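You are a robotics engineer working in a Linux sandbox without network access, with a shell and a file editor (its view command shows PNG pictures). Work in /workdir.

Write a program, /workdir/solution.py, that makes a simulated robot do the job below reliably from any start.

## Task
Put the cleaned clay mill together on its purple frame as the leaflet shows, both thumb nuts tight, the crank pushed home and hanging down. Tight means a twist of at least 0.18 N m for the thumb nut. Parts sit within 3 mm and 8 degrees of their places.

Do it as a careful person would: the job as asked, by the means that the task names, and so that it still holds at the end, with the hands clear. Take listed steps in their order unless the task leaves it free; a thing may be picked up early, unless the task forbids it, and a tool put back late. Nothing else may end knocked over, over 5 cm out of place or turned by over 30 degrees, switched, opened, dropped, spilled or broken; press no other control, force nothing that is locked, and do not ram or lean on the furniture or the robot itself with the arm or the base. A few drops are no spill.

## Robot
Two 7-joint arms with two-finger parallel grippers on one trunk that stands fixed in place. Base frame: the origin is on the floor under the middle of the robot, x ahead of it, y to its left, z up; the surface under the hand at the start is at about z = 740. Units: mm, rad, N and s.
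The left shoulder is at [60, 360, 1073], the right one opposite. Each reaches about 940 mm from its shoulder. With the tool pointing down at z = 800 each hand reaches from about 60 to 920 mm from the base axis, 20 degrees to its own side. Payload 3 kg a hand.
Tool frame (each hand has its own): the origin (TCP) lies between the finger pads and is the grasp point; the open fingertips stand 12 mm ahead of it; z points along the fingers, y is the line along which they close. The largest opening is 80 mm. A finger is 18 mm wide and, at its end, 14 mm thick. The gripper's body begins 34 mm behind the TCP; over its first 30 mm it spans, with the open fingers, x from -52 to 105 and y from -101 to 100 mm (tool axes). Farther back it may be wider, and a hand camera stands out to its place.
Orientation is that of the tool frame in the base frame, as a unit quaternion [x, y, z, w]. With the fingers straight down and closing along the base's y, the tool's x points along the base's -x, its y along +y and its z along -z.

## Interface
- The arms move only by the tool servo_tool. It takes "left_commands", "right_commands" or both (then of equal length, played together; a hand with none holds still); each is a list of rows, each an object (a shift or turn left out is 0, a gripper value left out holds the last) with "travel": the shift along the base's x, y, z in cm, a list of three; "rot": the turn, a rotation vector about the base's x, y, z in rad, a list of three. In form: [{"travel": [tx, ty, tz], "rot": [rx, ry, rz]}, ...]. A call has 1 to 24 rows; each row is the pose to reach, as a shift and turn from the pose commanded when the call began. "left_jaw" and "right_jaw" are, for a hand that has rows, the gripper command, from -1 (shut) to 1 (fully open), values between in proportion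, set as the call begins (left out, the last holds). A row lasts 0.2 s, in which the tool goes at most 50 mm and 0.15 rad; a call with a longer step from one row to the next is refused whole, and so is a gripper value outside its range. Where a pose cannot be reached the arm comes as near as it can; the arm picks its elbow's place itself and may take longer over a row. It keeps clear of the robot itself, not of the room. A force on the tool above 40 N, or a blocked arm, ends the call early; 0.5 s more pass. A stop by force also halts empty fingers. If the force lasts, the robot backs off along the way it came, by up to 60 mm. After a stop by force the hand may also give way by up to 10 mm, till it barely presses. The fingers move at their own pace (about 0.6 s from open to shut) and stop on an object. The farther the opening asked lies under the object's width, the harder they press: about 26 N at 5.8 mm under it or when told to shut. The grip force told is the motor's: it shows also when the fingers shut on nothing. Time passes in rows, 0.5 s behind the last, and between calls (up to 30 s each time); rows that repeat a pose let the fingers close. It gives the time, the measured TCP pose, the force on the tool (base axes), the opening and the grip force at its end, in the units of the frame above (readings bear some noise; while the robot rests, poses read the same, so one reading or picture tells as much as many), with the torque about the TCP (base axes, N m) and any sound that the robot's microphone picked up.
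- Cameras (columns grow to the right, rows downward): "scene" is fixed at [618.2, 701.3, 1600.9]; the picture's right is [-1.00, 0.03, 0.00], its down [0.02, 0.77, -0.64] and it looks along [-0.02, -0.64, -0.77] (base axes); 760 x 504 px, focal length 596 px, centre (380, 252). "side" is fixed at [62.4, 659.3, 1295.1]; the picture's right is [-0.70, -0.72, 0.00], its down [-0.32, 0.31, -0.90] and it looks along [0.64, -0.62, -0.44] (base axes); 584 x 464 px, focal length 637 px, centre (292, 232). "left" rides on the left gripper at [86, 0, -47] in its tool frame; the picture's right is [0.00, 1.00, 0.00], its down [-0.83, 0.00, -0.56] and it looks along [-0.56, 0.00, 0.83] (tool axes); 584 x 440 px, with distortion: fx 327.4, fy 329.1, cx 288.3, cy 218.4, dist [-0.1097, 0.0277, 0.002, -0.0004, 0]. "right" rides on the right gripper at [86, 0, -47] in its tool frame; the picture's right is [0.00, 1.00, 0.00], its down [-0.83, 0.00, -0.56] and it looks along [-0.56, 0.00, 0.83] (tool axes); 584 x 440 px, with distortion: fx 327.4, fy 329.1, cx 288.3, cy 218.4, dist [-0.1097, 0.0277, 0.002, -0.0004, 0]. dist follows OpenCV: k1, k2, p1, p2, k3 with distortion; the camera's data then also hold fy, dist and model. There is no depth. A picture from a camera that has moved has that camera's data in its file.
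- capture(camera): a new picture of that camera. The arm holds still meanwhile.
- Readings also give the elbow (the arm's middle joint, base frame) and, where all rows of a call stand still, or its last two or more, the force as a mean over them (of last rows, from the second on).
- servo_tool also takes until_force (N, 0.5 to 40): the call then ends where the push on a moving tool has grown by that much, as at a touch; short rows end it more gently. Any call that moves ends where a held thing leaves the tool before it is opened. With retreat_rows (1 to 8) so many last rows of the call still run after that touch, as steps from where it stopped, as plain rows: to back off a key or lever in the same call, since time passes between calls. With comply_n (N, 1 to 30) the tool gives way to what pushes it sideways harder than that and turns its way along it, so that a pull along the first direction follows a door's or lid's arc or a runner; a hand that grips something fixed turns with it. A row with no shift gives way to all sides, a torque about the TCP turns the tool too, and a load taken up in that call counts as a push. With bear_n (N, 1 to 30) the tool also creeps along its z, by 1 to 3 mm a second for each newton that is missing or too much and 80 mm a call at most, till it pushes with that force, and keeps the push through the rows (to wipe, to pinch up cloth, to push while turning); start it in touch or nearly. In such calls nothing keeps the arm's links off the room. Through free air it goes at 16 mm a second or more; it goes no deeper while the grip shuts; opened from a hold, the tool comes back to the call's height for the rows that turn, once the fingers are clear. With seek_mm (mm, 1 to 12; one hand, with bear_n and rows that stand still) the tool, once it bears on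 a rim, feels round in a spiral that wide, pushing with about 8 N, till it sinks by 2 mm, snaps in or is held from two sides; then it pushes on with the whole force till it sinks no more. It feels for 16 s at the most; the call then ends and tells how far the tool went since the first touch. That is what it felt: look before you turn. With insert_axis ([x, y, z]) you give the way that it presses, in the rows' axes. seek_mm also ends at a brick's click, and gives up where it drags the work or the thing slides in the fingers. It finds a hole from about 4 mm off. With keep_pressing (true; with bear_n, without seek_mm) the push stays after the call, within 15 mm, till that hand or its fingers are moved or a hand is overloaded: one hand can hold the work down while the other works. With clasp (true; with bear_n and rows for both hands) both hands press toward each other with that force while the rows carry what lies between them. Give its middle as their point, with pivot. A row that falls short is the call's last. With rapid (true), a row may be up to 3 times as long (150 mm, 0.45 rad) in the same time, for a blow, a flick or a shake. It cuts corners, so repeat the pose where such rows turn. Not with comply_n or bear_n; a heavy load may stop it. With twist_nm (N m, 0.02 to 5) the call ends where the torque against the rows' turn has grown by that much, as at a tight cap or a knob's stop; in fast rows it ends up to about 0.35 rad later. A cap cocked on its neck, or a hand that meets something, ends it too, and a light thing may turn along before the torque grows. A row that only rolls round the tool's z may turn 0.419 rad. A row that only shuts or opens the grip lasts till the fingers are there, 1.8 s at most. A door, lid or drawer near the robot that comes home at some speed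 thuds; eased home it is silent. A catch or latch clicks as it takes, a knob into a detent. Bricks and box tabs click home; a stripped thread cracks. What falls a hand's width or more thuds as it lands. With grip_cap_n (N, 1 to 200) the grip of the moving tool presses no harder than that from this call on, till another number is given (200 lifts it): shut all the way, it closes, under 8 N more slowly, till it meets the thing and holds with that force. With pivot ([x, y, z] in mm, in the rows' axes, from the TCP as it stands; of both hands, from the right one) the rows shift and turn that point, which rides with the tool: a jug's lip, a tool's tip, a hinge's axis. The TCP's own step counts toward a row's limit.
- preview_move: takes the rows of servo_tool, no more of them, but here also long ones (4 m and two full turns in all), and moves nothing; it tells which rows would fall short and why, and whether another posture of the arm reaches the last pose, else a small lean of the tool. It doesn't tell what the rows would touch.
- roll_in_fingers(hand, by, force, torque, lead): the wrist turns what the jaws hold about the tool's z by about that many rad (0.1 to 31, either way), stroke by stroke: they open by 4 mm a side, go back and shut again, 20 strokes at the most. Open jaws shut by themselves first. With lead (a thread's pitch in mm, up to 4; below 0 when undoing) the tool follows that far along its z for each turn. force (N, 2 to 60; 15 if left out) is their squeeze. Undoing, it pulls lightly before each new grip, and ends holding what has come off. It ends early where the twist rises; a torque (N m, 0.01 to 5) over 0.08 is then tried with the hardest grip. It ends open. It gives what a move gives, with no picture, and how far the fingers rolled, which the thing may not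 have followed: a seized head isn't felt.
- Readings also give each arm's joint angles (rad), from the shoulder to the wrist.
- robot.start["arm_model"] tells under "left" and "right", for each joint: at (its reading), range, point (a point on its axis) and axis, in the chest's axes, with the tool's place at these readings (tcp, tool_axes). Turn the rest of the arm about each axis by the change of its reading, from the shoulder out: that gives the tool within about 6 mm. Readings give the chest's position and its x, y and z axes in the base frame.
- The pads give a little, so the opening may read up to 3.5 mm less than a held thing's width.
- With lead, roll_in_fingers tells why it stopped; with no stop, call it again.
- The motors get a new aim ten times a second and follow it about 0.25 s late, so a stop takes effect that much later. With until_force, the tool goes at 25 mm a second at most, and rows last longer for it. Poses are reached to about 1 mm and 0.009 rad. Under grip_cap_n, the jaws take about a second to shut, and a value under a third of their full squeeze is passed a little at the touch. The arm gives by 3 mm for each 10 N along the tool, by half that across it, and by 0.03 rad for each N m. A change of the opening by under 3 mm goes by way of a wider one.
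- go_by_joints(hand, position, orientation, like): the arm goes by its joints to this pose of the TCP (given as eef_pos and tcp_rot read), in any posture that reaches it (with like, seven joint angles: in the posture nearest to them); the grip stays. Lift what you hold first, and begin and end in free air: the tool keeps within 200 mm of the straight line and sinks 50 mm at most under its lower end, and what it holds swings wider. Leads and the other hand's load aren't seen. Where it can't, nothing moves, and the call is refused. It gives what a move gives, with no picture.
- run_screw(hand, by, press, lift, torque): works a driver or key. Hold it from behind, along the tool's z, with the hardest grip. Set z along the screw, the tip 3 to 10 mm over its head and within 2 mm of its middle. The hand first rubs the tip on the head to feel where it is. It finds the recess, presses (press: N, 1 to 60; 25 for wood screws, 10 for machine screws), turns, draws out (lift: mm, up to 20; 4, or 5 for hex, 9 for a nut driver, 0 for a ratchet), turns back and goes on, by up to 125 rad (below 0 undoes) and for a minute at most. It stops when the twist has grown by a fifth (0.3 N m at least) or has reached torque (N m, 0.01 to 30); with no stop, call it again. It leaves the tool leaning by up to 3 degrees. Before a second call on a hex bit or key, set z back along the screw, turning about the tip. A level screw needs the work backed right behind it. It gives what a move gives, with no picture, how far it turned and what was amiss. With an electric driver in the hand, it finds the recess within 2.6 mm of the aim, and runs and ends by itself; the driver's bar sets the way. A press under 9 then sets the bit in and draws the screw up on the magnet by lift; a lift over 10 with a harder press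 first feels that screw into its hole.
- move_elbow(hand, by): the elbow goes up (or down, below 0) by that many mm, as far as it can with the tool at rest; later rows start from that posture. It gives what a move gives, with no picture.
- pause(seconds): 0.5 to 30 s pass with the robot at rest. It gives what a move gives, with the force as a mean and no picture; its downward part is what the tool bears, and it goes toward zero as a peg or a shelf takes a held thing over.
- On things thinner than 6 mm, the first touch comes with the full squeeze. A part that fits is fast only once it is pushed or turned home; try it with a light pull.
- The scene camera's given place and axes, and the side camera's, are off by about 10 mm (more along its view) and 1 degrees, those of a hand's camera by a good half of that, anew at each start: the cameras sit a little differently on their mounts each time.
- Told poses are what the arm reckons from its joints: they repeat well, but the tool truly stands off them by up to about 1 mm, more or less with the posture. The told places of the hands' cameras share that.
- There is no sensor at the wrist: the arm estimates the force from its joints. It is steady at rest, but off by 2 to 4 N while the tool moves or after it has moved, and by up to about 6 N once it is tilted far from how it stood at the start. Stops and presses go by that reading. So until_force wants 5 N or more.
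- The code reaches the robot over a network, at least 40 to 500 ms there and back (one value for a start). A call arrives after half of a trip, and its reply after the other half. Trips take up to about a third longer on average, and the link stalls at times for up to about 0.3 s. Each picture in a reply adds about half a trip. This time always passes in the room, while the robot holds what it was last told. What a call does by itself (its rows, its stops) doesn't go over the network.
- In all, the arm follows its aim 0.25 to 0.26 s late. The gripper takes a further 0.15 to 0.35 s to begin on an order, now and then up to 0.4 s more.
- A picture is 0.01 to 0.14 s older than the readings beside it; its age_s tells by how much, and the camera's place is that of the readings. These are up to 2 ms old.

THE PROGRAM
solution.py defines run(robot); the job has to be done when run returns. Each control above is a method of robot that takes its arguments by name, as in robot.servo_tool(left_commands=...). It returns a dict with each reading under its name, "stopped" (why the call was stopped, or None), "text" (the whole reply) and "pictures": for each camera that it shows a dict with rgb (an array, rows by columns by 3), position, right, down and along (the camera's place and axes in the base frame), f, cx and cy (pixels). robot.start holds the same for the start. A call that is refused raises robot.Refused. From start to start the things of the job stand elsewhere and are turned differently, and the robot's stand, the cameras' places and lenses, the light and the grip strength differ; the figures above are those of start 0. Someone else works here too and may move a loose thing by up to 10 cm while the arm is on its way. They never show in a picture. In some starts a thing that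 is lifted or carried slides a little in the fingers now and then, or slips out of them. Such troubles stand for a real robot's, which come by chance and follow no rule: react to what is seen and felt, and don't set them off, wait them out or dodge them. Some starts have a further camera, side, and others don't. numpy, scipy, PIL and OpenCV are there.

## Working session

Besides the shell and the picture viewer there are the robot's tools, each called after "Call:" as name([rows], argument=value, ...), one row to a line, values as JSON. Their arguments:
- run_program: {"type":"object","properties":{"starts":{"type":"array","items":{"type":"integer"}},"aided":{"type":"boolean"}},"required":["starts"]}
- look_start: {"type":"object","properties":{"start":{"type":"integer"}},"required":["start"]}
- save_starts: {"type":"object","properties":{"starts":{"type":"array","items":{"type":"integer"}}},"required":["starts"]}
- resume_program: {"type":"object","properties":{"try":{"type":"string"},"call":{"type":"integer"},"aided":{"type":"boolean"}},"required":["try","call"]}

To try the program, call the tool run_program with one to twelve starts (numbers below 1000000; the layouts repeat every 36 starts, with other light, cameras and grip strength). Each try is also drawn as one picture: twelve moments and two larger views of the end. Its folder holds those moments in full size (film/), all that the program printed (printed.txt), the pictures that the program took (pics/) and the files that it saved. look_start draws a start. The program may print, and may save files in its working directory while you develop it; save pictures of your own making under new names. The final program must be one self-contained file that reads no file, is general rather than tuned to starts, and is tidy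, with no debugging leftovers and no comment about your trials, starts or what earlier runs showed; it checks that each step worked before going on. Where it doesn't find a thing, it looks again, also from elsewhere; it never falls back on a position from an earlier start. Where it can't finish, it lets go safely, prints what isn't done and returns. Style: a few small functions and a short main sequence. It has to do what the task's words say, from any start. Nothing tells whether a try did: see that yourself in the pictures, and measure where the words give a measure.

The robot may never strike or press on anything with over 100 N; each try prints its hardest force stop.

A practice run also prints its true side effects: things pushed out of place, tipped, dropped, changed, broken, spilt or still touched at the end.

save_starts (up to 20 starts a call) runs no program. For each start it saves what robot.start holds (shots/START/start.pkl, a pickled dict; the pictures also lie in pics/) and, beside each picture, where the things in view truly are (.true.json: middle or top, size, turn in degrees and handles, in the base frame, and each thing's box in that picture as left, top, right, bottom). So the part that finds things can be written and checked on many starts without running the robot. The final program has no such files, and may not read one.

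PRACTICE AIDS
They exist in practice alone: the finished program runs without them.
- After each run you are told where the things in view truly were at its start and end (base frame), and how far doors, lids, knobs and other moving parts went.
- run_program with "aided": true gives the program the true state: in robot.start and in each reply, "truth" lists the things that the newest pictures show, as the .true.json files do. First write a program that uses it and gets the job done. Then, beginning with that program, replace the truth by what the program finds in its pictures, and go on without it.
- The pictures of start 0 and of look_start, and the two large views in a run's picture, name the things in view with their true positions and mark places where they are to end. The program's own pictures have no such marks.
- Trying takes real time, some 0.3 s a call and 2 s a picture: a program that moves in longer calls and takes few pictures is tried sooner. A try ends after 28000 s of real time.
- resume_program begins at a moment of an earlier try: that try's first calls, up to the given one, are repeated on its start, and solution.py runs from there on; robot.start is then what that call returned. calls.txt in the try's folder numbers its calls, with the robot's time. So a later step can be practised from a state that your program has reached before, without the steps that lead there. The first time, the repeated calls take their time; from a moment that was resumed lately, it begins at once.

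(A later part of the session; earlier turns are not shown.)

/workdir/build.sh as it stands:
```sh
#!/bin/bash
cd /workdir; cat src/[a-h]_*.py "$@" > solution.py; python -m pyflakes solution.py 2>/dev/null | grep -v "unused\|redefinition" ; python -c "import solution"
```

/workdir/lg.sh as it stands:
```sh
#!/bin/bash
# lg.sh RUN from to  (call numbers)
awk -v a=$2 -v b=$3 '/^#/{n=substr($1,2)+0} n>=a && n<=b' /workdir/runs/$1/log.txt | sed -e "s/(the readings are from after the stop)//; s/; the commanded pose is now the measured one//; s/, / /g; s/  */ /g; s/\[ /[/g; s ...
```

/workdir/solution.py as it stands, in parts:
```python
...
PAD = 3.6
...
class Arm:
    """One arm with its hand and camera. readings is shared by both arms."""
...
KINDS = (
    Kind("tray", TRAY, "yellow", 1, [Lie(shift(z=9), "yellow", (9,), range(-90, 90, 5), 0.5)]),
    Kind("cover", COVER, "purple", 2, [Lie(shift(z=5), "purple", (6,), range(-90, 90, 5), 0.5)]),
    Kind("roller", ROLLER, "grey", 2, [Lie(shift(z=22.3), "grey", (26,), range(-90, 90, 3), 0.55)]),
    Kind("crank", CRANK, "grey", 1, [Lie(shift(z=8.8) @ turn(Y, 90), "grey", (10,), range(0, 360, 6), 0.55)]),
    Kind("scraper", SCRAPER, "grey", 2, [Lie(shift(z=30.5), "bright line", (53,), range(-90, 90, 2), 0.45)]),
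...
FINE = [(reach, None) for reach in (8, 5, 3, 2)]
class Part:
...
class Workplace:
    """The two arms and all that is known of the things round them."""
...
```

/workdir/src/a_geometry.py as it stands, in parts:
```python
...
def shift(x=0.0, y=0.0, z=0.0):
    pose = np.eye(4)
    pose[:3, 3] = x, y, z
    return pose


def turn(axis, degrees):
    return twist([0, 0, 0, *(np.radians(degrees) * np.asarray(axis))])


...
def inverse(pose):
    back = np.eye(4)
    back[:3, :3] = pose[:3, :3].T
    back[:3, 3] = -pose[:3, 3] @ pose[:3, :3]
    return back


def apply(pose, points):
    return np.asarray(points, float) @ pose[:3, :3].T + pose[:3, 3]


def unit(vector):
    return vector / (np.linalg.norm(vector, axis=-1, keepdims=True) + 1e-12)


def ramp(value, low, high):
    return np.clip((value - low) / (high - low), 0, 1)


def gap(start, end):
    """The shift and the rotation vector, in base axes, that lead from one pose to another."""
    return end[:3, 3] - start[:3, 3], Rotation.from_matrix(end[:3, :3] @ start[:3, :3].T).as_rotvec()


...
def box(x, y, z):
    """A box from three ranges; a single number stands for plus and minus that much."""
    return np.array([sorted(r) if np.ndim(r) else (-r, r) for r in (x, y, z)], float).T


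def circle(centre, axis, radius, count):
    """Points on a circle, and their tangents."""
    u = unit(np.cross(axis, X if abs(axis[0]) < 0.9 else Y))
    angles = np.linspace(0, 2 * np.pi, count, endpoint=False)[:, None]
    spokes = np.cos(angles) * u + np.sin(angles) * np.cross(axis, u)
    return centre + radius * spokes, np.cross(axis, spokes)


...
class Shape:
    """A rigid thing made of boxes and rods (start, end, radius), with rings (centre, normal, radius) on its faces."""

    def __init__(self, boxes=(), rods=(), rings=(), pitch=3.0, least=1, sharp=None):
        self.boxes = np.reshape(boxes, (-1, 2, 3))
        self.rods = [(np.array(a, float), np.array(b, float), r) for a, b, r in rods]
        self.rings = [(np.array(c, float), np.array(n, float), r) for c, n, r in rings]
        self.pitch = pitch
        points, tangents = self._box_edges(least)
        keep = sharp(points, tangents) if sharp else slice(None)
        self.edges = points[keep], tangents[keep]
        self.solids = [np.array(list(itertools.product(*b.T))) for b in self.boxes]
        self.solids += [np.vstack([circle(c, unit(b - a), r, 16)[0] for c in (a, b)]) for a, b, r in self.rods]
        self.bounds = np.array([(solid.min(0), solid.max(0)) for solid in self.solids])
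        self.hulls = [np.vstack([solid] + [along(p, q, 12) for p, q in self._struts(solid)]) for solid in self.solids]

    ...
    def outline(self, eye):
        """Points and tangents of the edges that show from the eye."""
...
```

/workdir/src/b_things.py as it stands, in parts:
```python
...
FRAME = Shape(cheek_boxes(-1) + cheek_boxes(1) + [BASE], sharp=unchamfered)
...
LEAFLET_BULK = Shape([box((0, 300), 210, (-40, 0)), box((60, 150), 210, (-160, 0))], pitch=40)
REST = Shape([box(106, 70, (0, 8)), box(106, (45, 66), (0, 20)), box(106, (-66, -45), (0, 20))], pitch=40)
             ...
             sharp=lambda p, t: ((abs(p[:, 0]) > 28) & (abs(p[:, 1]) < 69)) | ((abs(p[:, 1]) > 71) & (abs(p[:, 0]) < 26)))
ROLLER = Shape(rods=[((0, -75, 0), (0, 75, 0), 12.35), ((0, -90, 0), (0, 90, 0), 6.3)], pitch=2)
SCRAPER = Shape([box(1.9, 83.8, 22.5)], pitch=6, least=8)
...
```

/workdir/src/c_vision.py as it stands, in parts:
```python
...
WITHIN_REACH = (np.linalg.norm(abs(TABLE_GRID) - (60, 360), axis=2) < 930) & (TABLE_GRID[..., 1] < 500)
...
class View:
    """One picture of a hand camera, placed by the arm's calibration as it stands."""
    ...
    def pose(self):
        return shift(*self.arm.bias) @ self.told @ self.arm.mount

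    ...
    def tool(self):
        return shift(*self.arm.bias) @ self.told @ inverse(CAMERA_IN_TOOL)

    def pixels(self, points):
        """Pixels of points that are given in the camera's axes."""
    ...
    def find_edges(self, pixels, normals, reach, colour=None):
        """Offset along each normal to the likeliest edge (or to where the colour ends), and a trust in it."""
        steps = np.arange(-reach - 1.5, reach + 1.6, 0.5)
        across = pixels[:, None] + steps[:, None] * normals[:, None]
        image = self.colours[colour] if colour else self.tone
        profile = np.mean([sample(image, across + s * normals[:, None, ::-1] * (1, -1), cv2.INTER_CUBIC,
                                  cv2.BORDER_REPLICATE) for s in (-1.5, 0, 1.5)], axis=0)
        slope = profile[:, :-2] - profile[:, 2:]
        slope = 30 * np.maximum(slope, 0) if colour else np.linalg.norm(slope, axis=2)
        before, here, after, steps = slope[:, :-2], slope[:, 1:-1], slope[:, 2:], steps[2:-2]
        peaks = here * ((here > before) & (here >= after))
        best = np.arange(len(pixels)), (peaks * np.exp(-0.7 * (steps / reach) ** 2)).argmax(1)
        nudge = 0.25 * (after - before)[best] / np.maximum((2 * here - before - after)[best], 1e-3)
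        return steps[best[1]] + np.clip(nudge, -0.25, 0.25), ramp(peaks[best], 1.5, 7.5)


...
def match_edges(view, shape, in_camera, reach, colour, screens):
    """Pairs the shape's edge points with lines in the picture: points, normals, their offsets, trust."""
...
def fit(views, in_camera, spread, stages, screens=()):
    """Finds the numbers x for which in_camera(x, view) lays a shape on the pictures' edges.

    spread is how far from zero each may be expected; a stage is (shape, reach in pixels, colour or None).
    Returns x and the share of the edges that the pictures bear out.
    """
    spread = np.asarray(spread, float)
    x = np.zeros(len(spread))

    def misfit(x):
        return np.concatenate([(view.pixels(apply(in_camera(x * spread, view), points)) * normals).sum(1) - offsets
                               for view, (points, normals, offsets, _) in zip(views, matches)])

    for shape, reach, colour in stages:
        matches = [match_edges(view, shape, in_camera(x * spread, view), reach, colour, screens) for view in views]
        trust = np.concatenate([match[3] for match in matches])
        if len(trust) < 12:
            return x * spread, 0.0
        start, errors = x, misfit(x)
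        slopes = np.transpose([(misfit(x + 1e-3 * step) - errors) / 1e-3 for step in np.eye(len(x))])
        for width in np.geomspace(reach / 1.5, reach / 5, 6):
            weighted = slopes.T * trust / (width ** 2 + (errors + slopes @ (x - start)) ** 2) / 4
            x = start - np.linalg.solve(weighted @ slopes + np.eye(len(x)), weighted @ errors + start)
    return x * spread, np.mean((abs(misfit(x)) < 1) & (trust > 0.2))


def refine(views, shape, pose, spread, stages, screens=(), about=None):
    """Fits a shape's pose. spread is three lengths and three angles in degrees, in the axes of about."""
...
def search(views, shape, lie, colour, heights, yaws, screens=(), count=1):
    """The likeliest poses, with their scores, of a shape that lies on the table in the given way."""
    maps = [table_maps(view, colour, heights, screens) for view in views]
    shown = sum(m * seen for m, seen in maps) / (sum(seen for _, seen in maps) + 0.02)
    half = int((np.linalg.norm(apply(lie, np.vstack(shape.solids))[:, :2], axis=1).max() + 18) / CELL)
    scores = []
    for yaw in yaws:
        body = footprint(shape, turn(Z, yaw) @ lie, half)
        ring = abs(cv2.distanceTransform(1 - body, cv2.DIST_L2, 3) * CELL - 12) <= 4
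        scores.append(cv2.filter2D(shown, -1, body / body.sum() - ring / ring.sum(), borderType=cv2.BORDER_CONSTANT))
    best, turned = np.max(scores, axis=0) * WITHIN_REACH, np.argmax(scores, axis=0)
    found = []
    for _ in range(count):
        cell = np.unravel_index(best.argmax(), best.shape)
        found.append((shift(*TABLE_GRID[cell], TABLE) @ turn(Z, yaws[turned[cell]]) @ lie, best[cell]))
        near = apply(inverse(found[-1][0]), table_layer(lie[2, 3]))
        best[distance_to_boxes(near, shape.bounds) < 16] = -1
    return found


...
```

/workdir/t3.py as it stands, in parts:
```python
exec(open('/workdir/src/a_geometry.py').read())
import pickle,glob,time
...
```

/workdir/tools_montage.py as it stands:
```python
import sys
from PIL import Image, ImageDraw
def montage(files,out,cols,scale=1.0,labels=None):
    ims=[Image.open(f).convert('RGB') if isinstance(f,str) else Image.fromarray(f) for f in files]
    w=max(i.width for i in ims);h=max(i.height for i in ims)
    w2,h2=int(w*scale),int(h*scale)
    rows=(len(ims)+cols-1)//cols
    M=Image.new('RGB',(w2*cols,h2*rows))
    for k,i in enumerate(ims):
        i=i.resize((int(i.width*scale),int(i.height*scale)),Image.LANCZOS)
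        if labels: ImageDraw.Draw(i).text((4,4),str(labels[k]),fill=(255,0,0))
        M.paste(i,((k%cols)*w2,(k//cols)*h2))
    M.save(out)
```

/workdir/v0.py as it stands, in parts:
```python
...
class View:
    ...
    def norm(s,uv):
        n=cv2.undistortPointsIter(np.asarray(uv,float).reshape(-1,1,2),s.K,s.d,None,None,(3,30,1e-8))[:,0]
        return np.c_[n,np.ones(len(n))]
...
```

View /workdir/tmp/a.png

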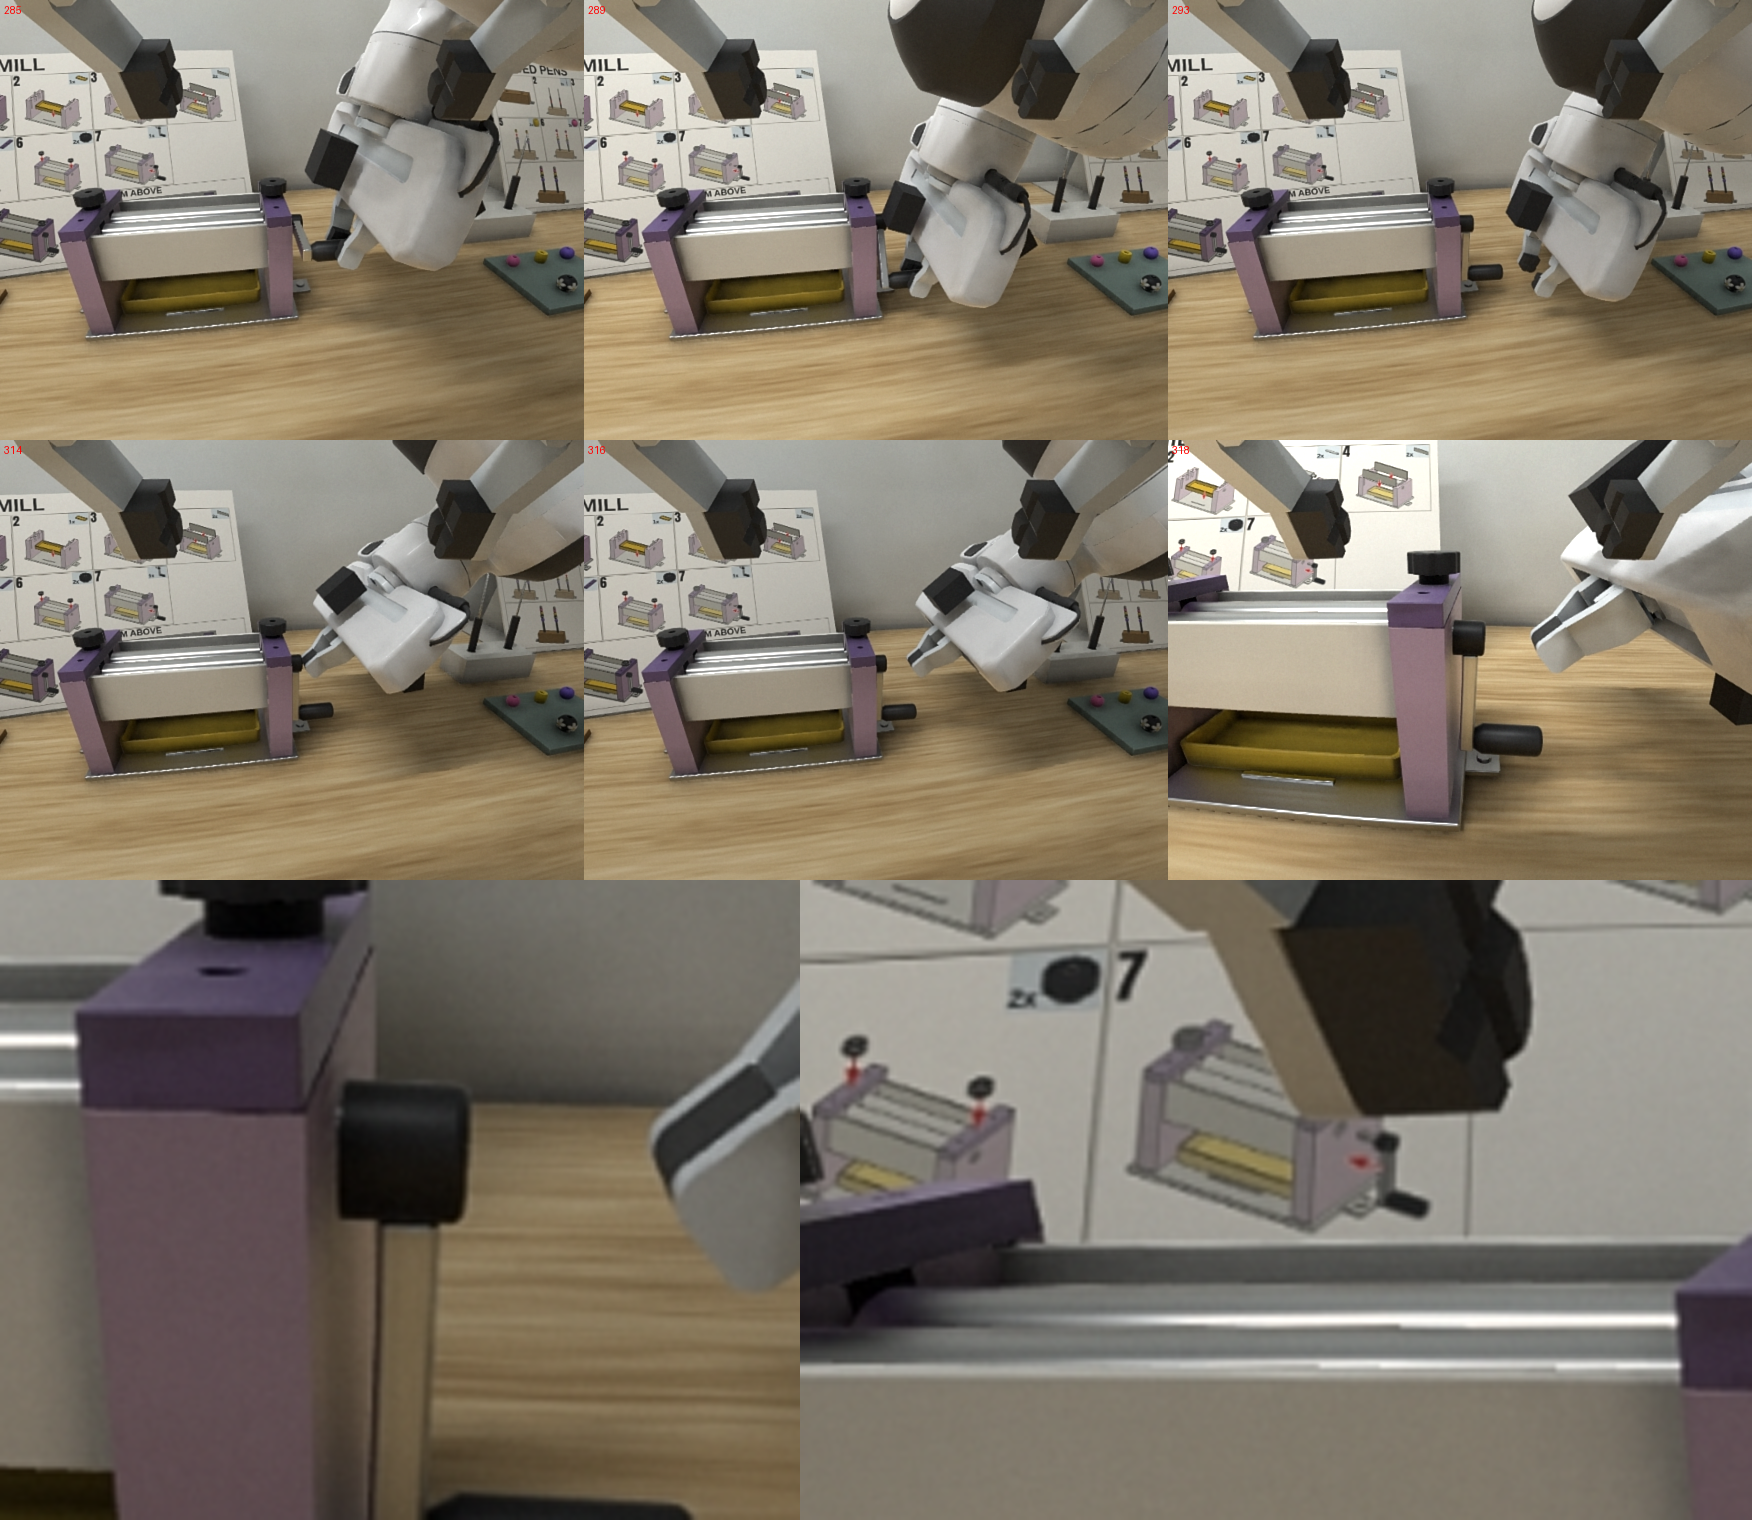

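```bash
cd /workdir
python - <<'E'
p='src/a_geometry.py'; s=open(p).read()
s=s.replace("least=1, sharp=None):","least=1, sharp=None, colour=None):").replace("        self.pitch = pitch\n","        self.pitch, self.colour = pitch, colour\n")
s=s.replace('''with rings (centre, normal, radius) on its faces."""''','''with rings (centre, normal, radius) on its faces.

    sharp picks the box edges that show in pictures; with a colour, only the outline of that colour counts.
    """''')
open(p,'w').write(s)
p='src/b_things.py'; s=open(p).read()
a=s.index("TRAY = "); b=s.index("ROLLER = ")
s=s[:a]+'''TRAY = Shape([box(28.8, 72.3, (6.5, 8.6)), box(27.5, 71, (-8.6, 6.5))], colour="yellow",
             sharp=lambda points, _: (abs(points[:, 0]) < 24) | (abs(points[:, 1]) < 67))
'''+s[b:]
open(p,'w').write(s)
p='src/c_vision.py'; s=open(p).read()
s=s.replace('''        matches = [match_edges(view, shape, in_camera(x * spread, view), reach, colour, screens) for view in views]
''','''        matches = [match_edges(view, shape, in_camera(x * spread, view), reach, colour or shape.colour, screens)
                   for view in views]
''')
s=s.replace("return x * spread, np.mean((abs(misfit(x)) < 1) & (trust > 0.2))","return x * spread, np.mean(ramp(-abs(misfit(x)), -1.6, -0.8) * trust ** 0.5)")
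s=s.replace("""        steps = np.arange(-reach - 1.5, reach + 1.6, 0.5)
""","""        steps = np.arange(-max(reach, 5) - 1.5, max(reach, 5) + 1.6, 0.5)
""")
s=s.replace("""        best = np.arange(len(pixels)), (peaks * np.exp(-0.7 * (steps / reach) ** 2)).argmax(1)
""","""        best = np.arange(len(pixels)), (peaks * np.exp(-0.7 * (steps / reach) ** 2) * (abs(steps) <= reach)).argmax(1)
""")
s=s.replace("ramp(peaks[best], 1.5, 7.5)","ramp(peaks[best] - np.quantile(here, 0.3, axis=1), 1.5, 7.5)")
s=s.replace('''    scores = []
    for yaw in yaws:''','''    best, turned = np.full(shown.shape, -1.0), np.zeros(shown.shape)
    for yaw in yaws:''')
s=s.replace('''        scores.append(cv2.filter2D(shown, -1, body / body.sum() - ring / ring.sum(), borderType=cv2.BORDER_CONSTANT))
    best, turned = np.max(scores, axis=0) * WITHIN_REACH, np.argmax(scores, axis=0)
''','''        score = cv2.filter2D(shown, -1, body / body.sum() - ring / ring.sum(), borderType=cv2.BORDER_CONSTANT)
        turned[score > best] = yaw
        best = np.maximum(best, score) * WITHIN_REACH
''').replace("yaws[turned[cell]]","turned[cell]")
open(p,'w').write(s)
E
./build.sh
cat > off.py <<'E'
"""offline helpers: load(run,n) -> (place, arm, view, truth)"""
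import pickle,glob,os,numpy as np,cv2
from solution import *
import solution as S_
np.set_printoptions(suppress=True,linewidth=220,precision=1)
_st=pickle.load(open('/workdir/shots/0/start.pkl','rb'))
def mkplace(s,opening=80):
    place=Workplace.__new__(Workplace); readings={k:v for k,v in _st.items() if k!='pictures'}
    readings['left_opening']=readings['right_opening']=opening
    place.parts=[Part(kind) for kind in KINDS for _ in range(kind.count)]
    for p,d in zip(place.parts,s['parts']): vars(p).update(d)
    place.arms=[Arm.__new__(Arm) for _ in range(2)]
    for a,d in zip(place.arms,s['arms']):
        vars(a).update(d,robot=None,readings=readings); a.part=None if a.part is None else place.parts[a.part]
    place.frame,place.fixed,place.clutter=s['frame'],list(zip((LEAFLET_BULK,REST),s['fixed'])),s['clutter'] if s['clutter'] is not None else np.zeros((0,3))
    return place
def load(run,n):
    d=pickle.load(open(f'/workdir/runs/{run}/v{n:03d}.pkl','rb')); place=mkplace(d['state'],d['opening'])
    arm=place.arms[d['arm']=='right']; t=d.get('truth'); t=t['things'] if isinstance(t,dict) else t
    return place,arm,View(arm,d['picture']),t
def numbers(run): return sorted(int(os.path.basename(f)[1:-4]) for f in glob.glob(f'/workdir/runs/{run}/v*.pkl'))
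def runs(pat): return sorted((os.path.basename(d) for d in glob.glob('/workdir/runs/'+pat)),key=lambda r:(r[:3],int(r.split('start')[1])))
def true_of(t,name,near):
    c=[x for x in t or [] if name in x['name']]
    return min(c,key=lambda x:np.linalg.norm(x['centre']-near)) if c else None
def draw(view,shape,pose,col=(255,0,0),im=None):
    im=view.rgb.copy() if im is None else im
    c=inverse(view.pose)@pose; q=apply(c,shape.outline(inverse(c)[:3,3])[0])
    for u,v in view.pixels(q[q[:,2]>5]): cv2.circle(im,(int(round(u)),int(round(v))),1,col,-1)
    return im
from tools_montage import montage
E
cat > tmp/x.py <<'E'
from off import *
import time
for run in runs('012*'):
    prev=-9;c=0
    for n in numbers(run):
        if n<33: continue
        place,arm,view,t=load(run,n)
        if not arm.part or arm.opening<1.5: continue
        c=c+1 if n-prev<7 else 0; prev=n
        if c not in(0,2): continue
        k=arm.part.kind; nom=view.tool@arm.taken; x=true_of(t,k.name,nom[:3,3])
        pads=view.tool@shift(z=PAD); y=pads[:3,1]; down=unit(-Z+y*y[2]); about=pads.copy(); about[:3,:3]=np.c_[np.cross(y,down),y,down]
        t0=time.time(); scr=[(FRAME,place.frame)]
        tight=refine([view],k.shape,nom,(1,.6,.3,.3,.2,.5),FINE,scr,about)
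        wide=max((refine([view],k.shape,about@shift(z=d)@turn(Y,a)@inverse(about)@nom,(1,.6,4,.3,5,.5),[(14,None),*FINE],scr,about) for d in(0,6) for a in(0,-8,8,-20,20)),key=lambda f:f[1])
        def sh(f):
            d,r=gap(nom,f[0]); return f'{f[1]:.2f} {d@about[:3,:3]} {np.degrees(r@about[:3,:3])}'
        print(run[9:],n,k.name[:3],'true',(x['centre']-nom[:3,3])@about[:3,:3],'T',sh(tight),'W',sh(wide))
E
python - < tmp/x.py | sed 's/\[ */[/g; s/ *\]/]/g; s/  */ /g'
```

```text
0 40 tra true [3. 0.3 -0.1] T 0.43 [-0. -0.1 0.3] [0. -0. -0.2] W 0.99 [2.9 -0.2 1.5] [0. 1.2 -0.2]
0 44 tra true [2.5 0.8 -0.6] T 0.76 [1.2 0.2 0.5] [-0. -0.1 -0.5] W 0.93 [1.2 0. 1.6] [0. 0.3 -0.4]
0 59 rol true [1.1 -0.1 -0.8] T 0.62 [-0.1 0. -0.] [-0. -0. -0.2] W 0.62 [-0.1 0.1 -0.2] [-0. -0.2 -0.2]
0 63 rol true [0.8 0.8 -0.8] T 0.80 [0.1 0.2 -0.4] [-0. -0. -0.2] W 0.80 [0.1 0.1 -0.5] [-0. -0.1 -0.2]
0 82 rol true [1.4 0.2 -0.] T 0.69 [-0. 0.2 -0.4] [-0. -0. -0.2] W 0.69 [-0. 0.2 -0.6] [0. -0.2 -0.2]
0 86 rol true [0.8 0.3 -0.5] T 0.77 [0.1 0.1 -0.3] [0. 0. -0.2] W 0.77 [0.1 0.2 -0.5] [-0. -0.1 -0.2]
0 105 scr true [0.3 0.1 -1.3] T 0.85 [0. 0.1 -0.] [-0.1 -0.1 0.2] W 0.84 [-0. 0.1 -0.] [-0.1 -0.2 0.2]
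0 109 scr true [1.2 0.2 -0.9] T 0.82 [0. 0.1 -0.] [-0.1 -0.1 0.2] W 0.81 [1.6 -0. 2.6] [-0.1 3.6 0.4]
0 128 scr true [0.3 0.4 -0.1] T 0.83 [0.1 0.1 -0.] [0. -0.1 0.2] W 0.88 [0. 0.1 0.3] [-0. -0.3 0.2]
0 132 scr true [1.3 0.1 0.5] T 0.78 [0.1 0.1 -0.] [-0.1 -0.1 0.3] W 0.83 [0. 0.1 0.5] [-0.1 -0.2 0.3]
0 151 cov true [0.7 -0.3 -0.7] T 0.97 [0.1 0.2 0.3] [-0. 0.1 0.3] W 0.98 [0.1 0.2 0.4] [-0. 0.1 0.3]
0 155 cov true [0.1 -0.1 -0.8] T 0.92 [0.3 0.2 0.2] [0. 0.1 0.3] W 0.92 [0.2 0.2 0.3] [0. 0.1 0.3]
0 183 cov true [1.3 -0.1 -0.3] T 0.88 [-0. -0.1 0.8] [0. 0.1 -0.1] W 0.89 [-0.1 -0.1 0.9] [0. 0.2 -0.1]
0 187 cov true [1.3 -0.3 0.4] T 0.81 [0.3 -0.1 0.7] [0. 0.1 -0.1] W 0.82 [0.1 -0.1 0.9] [0. 0.2 -0.1]
0 202 nut true [-0.6 -0.2 -0.4] T 0.70 [-0.6 -0.1 0.1] [-0. 0.1 -0.] W 0.74 [-0.4 -0.1 -0.1] [-0. 1.5 0.]
0 206 nut true [-0.8 -0.2 -0.4] T 0.69 [-0.5 -0.1 0.1] [-0. 0.1 -0.] W 0.80 [-0.3 -0.1 -0.1] [0. 1.8 -0.]
0 227 nut true [-1.1 0.3 -0.3] T 0.57 [-0.9 -0.1 0.] [0. 0.1 -0.] W 0.61 [-0.6 -0.1 -0.2] [0. 1.8 -0.]
0 231 nut true [-0.7 -0.6 -0.6] T 0.68 [-0.8 -0.1 0.] [0. 0. 0.] W 0.71 [-0.5 -0.1 -0.2] [0. 1.6 0.]
1 50 tra true [0.5 -0.2 0.5] T 0.87 [0.9 -0.1 0.4] [-0. -0.1 0.1] W 0.92 [1.3 -0.4 2.9] [-0. 2.3 0.5]
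1 55 tra true [0.7 -0.5 0.8] T 0.73 [0.3 0.2 0.3] [-0. -0. -0.6] W 0.96 [0.4 -0. 2.1] [-0. 0.4 0.]
1 75 rol true [-0.5 -0. 0.5] T 0.53 [-0.6 -0.1 0.1] [-0. -0. -0.1] W 0.54 [-0.5 0.2 0.9] [0. 0.5 -0.3]
1 79 rol true [0.4 0. 0.7] T 0.68 [-0.1 -0.2 0.2] [0. 0.1 -0.1] W 0.82 [-0.4 -0. 1.2] [0. 1.2 -0.3]
1 98 rol true [0.4 -0.1 -0.8] T 0.49 [-0.1 -0.1 -0.2] [-0. -0.1 -0.2] W 0.54 [0.4 -0.2 -0.3] [0. -0.5 -0.1]
1 102 rol true [0.2 0.3 -0.7] T 0.75 [0.5 -0.1 -0.5] [0. -0. -0.1] W 0.78 [0.6 -0.1 -0.8] [-0. -0.4 -0.1]
1 121 scr true [0.9 -0.2 -0.6] T 0.77 [0.5 -0.1 -0.] [-0.1 0.1 -0.1] W 0.80 [0.9 -0.2 -2.8] [-0.3 0.8 -0.2]
1 125 scr true [2.6 0.2 7.7] T 0.50 [1.2 -0.5 -0.] [-0. 0. -0.2] W 0.83 [3.6 -0.5 4.] [-0.2 8. -0.4]
1 145 scr true [0.8 -0.3 -0.6] T 0.76 [0.7 -0.2 -0.] [0.1 0. 0.5] W 0.84 [1.2 -0.2 -1.9] [0.2 -0.5 0.5]
1 149 scr true [1.1 -0.3 -0.4] T 0.77 [0.6 -0. -0.] [-0. 0. 0.5] W 0.79 [2.2 -0.3 5.] [0. 6.2 0.7]
1 169 cov true [0.1 0.4 0.7] T 0.76 [0. -0.2 0.9] [0. -0. -0.1] W 0.80 [-0.1 -0.1 1.1] [0. 0. -0.1]
1 173 cov true [0.8 0.3 0.3] T 0.87 [0.1 -0.1 0.9] [0.1 0.1 -0.2] W 0.88 [-0.1 -0.1 1.1] [0.1 0. -0.2]
1 192 cov true [-0. -0. -0.7] T 0.90 [-0.2 0. -0.1] [0. -0.1 0.2] W 0.91 [-0.2 0. -0.2] [0. -0.3 0.3]
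1 196 cov true [-0.2 -0.5 -1.1] T 0.81 [-0.3 0. -0.1] [-0. -0.1 0.3] W 0.84 [-0.1 0.1 -0.2] [-0. -0.3 0.3]
1 211 nut true [-0.3 -0.1 -1.1] T 0.67 [-1.5 -0. -0.2] [-0. 0.1 -0.] W 0.71 [-0.7 -0.1 -0.7] [-0. 2. 0.]
1 215 nut true [-0.3 -0.2 0.9] T 0.36 [1.1 -0.1 0.3] [-0. 0. -0.] W 0.73 [-0.7 -0.1 2.] [-0. 1.7 0.]
1 239 nut true [-0. 0.4 0.4] T 0.58 [0.5 -0.1 0.4] [0. 0. -0.] W 0.68 [-0.2 -0.1 0.9] [-0. 1. -0.]
1 243 nut true [-0.5 0. 0.2] T 0.63 [0.6 -0.1 0.3] [-0. 0. -0.] W 0.67 [-0.1 -0. 0.9] [-0. 1.4 0.]
3 83 tra true [0.5 -0.6 -0.2] T 0.89 [0.6 -0.1 0.5] [0. -0.1 0.4] W 1.00 [0.8 -0.1 1.7] [-0. 1. 0.3]
3 88 tra true [0.4 -0. 0.2] T 0.64 [0. 0.2 0.5] [-0. -0.1 0.1] W 0.92 [0.1 -0.1 2.3] [0. 0.6 0.4]
4 40 tra true [1. 1.1 -0.1] T 0.87 [1. -0.4 0.1] [0. 0. -0.1] W 0.98 [1.2 -0.2 1.4] [0. 1.4 -0.2]
4 44 tra true [2.2 -0.5 2.9] T 0.70 [0.4 0.4 0.2] [-0. -0. -0.4] W 1.00 [1.1 0. 5.2] [0. 4.4 -0.2]
4 63 rol true [1.8 0.7 -0.4] T 0.73 [1. -0.3 -0.6] [0. 0.1 -0.3] W 0.65 [0.3 -0.3 -0.3] [0. -0.9 -0.4]
4 67 rol true [2.3 0.7 -0.5] T 0.79 [1. -0.3 -0.5] [0. 0.1 -0.4] W 0.81 [1.1 -0.3 -0.9] [0. 0.1 -0.3]
4 86 rol true [0.1 1. 0.5] T 0.64 [0.2 -0.3 0.] [-0. -0.1 -0.1] W 0.67 [0.2 -0.3 0.3] [0. -1. -0.1]
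4 90 rol true [0.7 -1.5 0.9] T 0.82 [0.4 -0.3 -0.1] [-0. -0. -0.1] W 0.86 [0.6 -0.3 -0.1] [-0. 0.3 -0.2]
4 110 scr true [1.2 -0.6 -0.4] T 0.78 [0.2 -0.1 0.] [-0.4 -0. -0.] W 0.79 [0.2 0. 0.7] [-0.4 -0.4 -0.1]
4 114 scr true [1.4 -0.4 -0.1] T 0.83 [0.2 -0.1 -0.1] [-0.1 -0. -0.1] W 0.86 [0.4 -0.1 -0.9] [-0.1 -0.6 -0.1]
4 134 scr true [1.2 1.7 0.8] T 0.74 [0.2 0.1 -0.] [-0.3 0. -0.5] W 0.87 [1.1 0.1 0.4] [-0.4 1.1 -0.6]
6 50 tra true [-0.3 0.2 0.3] T 1.00 [0.3 0.3 0.1] [-0. -0.1 0.1] W 1.00 [0.2 0.3 -0.4] [-0. -0.7 0.1]
6 56 tra true [2.6 -0.2 5.1] T 0.61 [1.1 -0.2 -0.] [0. 0. 0.5] W 0.92 [1.9 0.1 6.8] [-0.1 7.8 0.3]
9 51 tra true [-0.2 0.5 0.2] T 0.97 [0. -0.4 0.5] [-0. -0.1 0.1] W 1.00 [0.1 -0.4 1.2] [0. 0.6 0.]
9 55 tra true [3.9 0.4 6.] T 0.34 [-0.9 -0. -0.] [-0. -0. 0.1] W 0.85 [3.7 -0.5 8.] [-0. 24.9 0.1]
12 40 tra true [0.2 -0. 0.] T 0.69 [0.1 0.1 0.2] [0. -0.1 -0.4] W 0.96 [0.5 -0.2 3.7] [0. 2.7 -0.3]
12 44 tra true [0.5 0.2 0.4] T 0.70 [-0.7 0.1 0.] [-0. -0. 0.3] W 0.99 [-0.5 -0.3 4.] [0. 1.4 -0.1]
```

```bash
cd /workdir && ./lg.sh 012_start3 33 82 150 | grep -v "^ v.*TRUE" | uniq | cut -c1-130 | head -42; grep -h roll_in runs/012_start[01]/log.txt | sed 's/{.hand.*lead.: 1.0}//' | cut -c1-200; python - <<'E'
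from off import *
last=None
for n in numbers('012_start3'):
    t=load('012_start3',n)[3]; x=true_of(t,'tray',np.zeros(3))
    if x and x['centre']!=last and n<84: last=x['centre']; print(n,last,x['yaw'])
E
```

```text
#33 t112 r 18r [429.7 312.5 -235.3] {jaw: -0.68} -> [829.4 -157.1 814.9] F [0.2 -0.2 1.3] o 13.1 0.0 
 v34 TRAY sup 0.73 moved [-0.38 2.23 -0.04] [0. 0. 0.18] at [915.63 -159.32 749.]
#35 t115 r 2r [2.7 1.6 -9.8] -> [832.0 -156.0 804.8] F [-0.7 0.5 1.6] o 13.1 0.0 
#36 t118 r 10r [11.8 -0.1 -43.2] {uf: 8.0} -> [844.6 -156.1 761.0] F [-0.7 -0.7 2.6] o 13.1 0.0 
#37 t120 r 5r [0. 0. 0.] {jaw: -1.0} -> [844.7 -156.2 761.2] F [-1.3 -1.5 2.4] o 0.0 19.3 
#38 t122 r 5r [0. 0. 30.] -> [844.6 -156.2 791.8] F [0.6 0.6 2.0] o 0.0 19.6 
#39 t133 r 23r [-496.5 396.2 69.8] -> [347.2 239.9 861.6] F [1.0 0.5 1.6] o 0.0 19.2 
#40 t134 r 3r [0.9 0.1 -70.] -> [348.2 240.1 791.6] F [3.0 2.1 2.4] o 0.0 19.2 
#41 t137 r 7r [-0.1 -0.1 -30.] {uf: 8.0} -> [349.0 240.2 761.5] F [1.8 0.1 1.4] o 0.0 18.8 
#42 t139 r 5r [0. 0. 0.] {jaw: -0.75} -> [348.9 240.4 761.6] F [1.8 0.1 2.2] o 10.1 0.0 
#43 t141 r 3r [-2.1 -0. 7.7] -> [346.6 240.6 769.3] F [1.4 1.0 2.4] o 10.1 0.0 
#44 t143 r 4r [0. 0. 45.] -> [346.4 240.2 814.1] F [0.9 -0.4 0.0] o 10.1 0.1 
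#45 t148 r 22r [53.6 -710.2 235.9] -> [400.0 -470.1 1049.8] F [0.9 -0.1 0.5] o 10.1 0.0 
#46 t152 l 12r [29.4 -229.7 -237.4] {jaw: 0.73} -> [430.0 240.3 813.2] F [-0.1 1.1 1.0] o 69.0 0.0 
 v47 TRAY sup 0.13 moved [0.14 0. 0.] [-0. -0. 0.99] at [420.14 240. 749.]
TROUBLE the tray is no longer where it was
#49 t156 l 5r [0. 0. 0.] {jaw: 0.73} -> [430.0 240.6 813.4] F [-0.2 1.2 0.7] o 69.0 0.1 
#50 t157 l 3r [17.5 0.3 36.] -> [447.1 241.3 849.1] F [-0.9 1.6 0.8] o 69.0 0.0 
#51 t160 l 8r [-63.8 16. 170.1] {jaw: 1.0} -> [382.9 256.9 1018.7] F [0.7 0.9 0.3] o 80.0 0.0 
#53 t165 l 15r [91.4 15.7 15.4] {jaw: 1.0} -> [474.8 273.0 1034.5] F [1.2 0.1 -0.2] o 80.0 0.0 
#55 t171 l 18r [-16. -53. -22.9] {jaw: 1.0} -> [458.8 219.6 1011.5] F [0.6 1.6 0.4] o 80.0 0.1 
#57 t174 l 8r [175. 20.4 14.] {jaw: 1.0} -> [634.3 240.4 1025.0] F [0.0 0.4 0.4] o 80.0 0.0 
#59 t179 l 12r [-234.3 229.6 25.] -> [399.5 469.4 1050.4] F [0.2 0.1 1.4] o 80.0 0.0 
#60 t183 r 12r [59.1 249.9 -38.5] {jaw: 1.0} -> [459.2 -219.3 1011.4] F [1.8 -1.7 -1.0] o 80.0 0.0 
#62 t186 r 8r [174.6 -20.7 14.1] {jaw: 1.0} -> [633.7 -240.8 1025.6] F [0.6 0.2 0.5] o 80.0 0.0 
#64 t199 r 19r [239.2 -9. -210.8] {jaw: -0.68} -> [872.8 -250.3 814.9] F [-0.2 2.0 1.9] o 12.9 0.1 
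 v65 TRAY sup 0.90 moved [-0.85 2.93 -0.05] [0. 0. -0.61] at [958.19 -248.57 748.95]
#66 t201 r 2r [1.9 4.3 -9.8] -> [874.3 -245.4 805.3] F [1.0 2.2 1.2] o 12.9 0.1 
#67 t205 r 11r [12. -0.6 -43.6] {uf: 8.0} -> [886.6 -246.6 761.5] F [1.1 1.5 2.5] o 12.9 0.1 
#68 t207 r 5r [0. 0. 0.] {jaw: -1.0} -> [886.7 -246.4 762.0] F [2.3 1.0 3.5] o 2.3 24.4 
#69 t209 r 5r [0. 0. 30.] -> [886.7 -245.8 791.6] F [1.1 1.3 -0.6] o 2.3 24.7 
#70 t220 r 23r [-510.3 459.7 140.] -> [376.2 213.6 931.3] F [-0.2 -0.7 1.4] o 2.3 25.6 
#71 t223 r 6r [-28.1 25.8 -139.6] -> [348.1 239.6 791.8] F [0.6 1.2 -0.5] o 2.3 25.3 
#72 t225 r 8r [-0. -0.2 -30.1] {uf: 8.0} -> [348.7 239.0 761.9] F [0.8 2.1 -1.4] o 2.3 25.3 
#73 t228 r 5r [0. 0. 0.] {jaw: -0.69} -> [348.7 239.1 761.9] F [1.3 2.2 -0.8] o 12.3 0.1 
#74 t229 r 3r [-2.1 -0.1 7.7] -> [346.2 239.2 769.6] F [1.0 3.1 -0.1] o 12.3 0.1 
#75 t231 r 4r [0. 0. 45.] -> [345.9 239.4 813.8] F [3.1 0.6 1.3] o 12.3 0.1 
#76 t236 r 22r [54.1 -709.4 236.2] -> [399.9 -470.5 1050.9] F [0.7 1.9 -0.5] o 12.3 0.0 
#77 t240 l 12r [30. -229.2 -237.5] {jaw: 0.73} -> [429.3 239.6 812.9] F [1.4 0.6 1.8] o 69.0 0.0 
 v78 TRAY sup 0.83 moved [4.09 -0.8 -0.03] [0. 0. -0.02] at [424.09 239.2 748.97]
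#79 t243 l 2r [0.1 -0.4 -9.2] -> [429.2 239.4 803.8] F [0.7 1.7 0.1] o 69.0 0.1 
#80 t246 l 10r [-19.5 -0.2 -40.5] {uf: 8.0} -> [410.4 240.1 763.3] F [0.8 1.7 0.7] o 69.0 0.0 
#213 t468 r roll_in_fingers  -> [705.2, 87.7, 874.6] F [-1.0, 0.5, -0.4] M [0.07, -0.16, -0.02] o 40.7 0.0 {'fingers rolled': 16.93, 'strokes': 6}
#214 t531 r roll_in_fingers  -> [704.7, 89.0, 871.4] F [-1.4, 0.4, 0.5] M [0.03, -0.31, -0.12] o 40.7 0.0 {'fingers rolled': 15.708, 'strokes': 6}
#215 t569 r roll_in_fingers  -> [704.1, 88.4, 871.2] F [-1.0, -0.1, -0.1] M [0.09, -0.29, -0.16] o 40.1 0.1 {'stopped': 'the twist at the wrist rose to the torque asked for', 'fingers rolled': 5.69, '
#236 t666 r roll_in_fingers  -> [704.9, -88.1, 873.8] F [-0.4, 1.3, 0.9] M [-0.04, -0.14, 0.04] o 41.8 0.0 {'fingers rolled': 17.453, 'strokes': 7}
#237 t730 r roll_in_fingers  -> [705.1, -86.7, 870.5] F [-1.1, -0.3, 0.3] M [0.33, -0.38, -0.12] o 40.7 0.1 {'fingers rolled': 15.708, 'strokes': 6}
#238 t767 r roll_in_fingers  -> [705.3, -87.7, 869.8] F [-1.1, 0.4, 0.7] M [-0.25, -0.45, 0.01] o 40.3 0.1 {'stopped': 'the twist at the wrist rose to the torque asked for', 'fingers rolled': 5.358, '
#223 t522 l roll_in_fingers  -> [706.5, 87.9, 877.3] F [-0.2, 1.8, -1.0] M [-0.08, -0.08, 0.04] o 40.6 0.1 {'fingers rolled': 19.722, 'strokes': 7}
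#224 t587 l roll_in_fingers  -> [705.1, 88.9, 875.3] F [0.1, 1.4, -0.5] M [-0.08, -0.07, -0.04] o 40.6 0.1 {'fingers rolled': 15.882, 'strokes': 6}
#225 t625 l roll_in_fingers  -> [705.4, 88.4, 873.8] F [-0.8, 0.5, -1.0] M [-0.01, -0.18, -0.07] o 39.8 0.0 {'stopped': 'the twist at the wrist rose to the torque asked for', 'fingers rolled': 5.585, 
#246 t730 r roll_in_fingers  -> [705.3, -86.8, 875.3] F [1.3, 1.7, -0.5] M [-0.06, 0.17, 0.11] o 41.6 0.1 {'fingers rolled': 17.453, 'strokes': 7}
#247 t794 r roll_in_fingers  -> [705.2, -87.4, 872.8] F [-0.1, 1.9, -1.0] M [0.04, 0.17, 0.11] o 39.8 0.0 {'fingers rolled': 15.708, 'strokes': 6}
#248 t839 r roll_in_fingers  -> [704.4, -87.7, 872.5] F [1.5, 2.2, -0.4] M [-0.1, 0.22, 0.08] o 40.6 0.0 {'stopped': 'the twist at the wrist rose to the torque asked for', 'fingers rolled': 4.66, 'str
2 [914.0, -160.0, 749.0] 177.0
47 [957.0, -249.0, 749.0] 178.0
78 [424.0, 239.0, 749.0] -180.0
83 [424.0, 239.0, 779.0] -180.0
```

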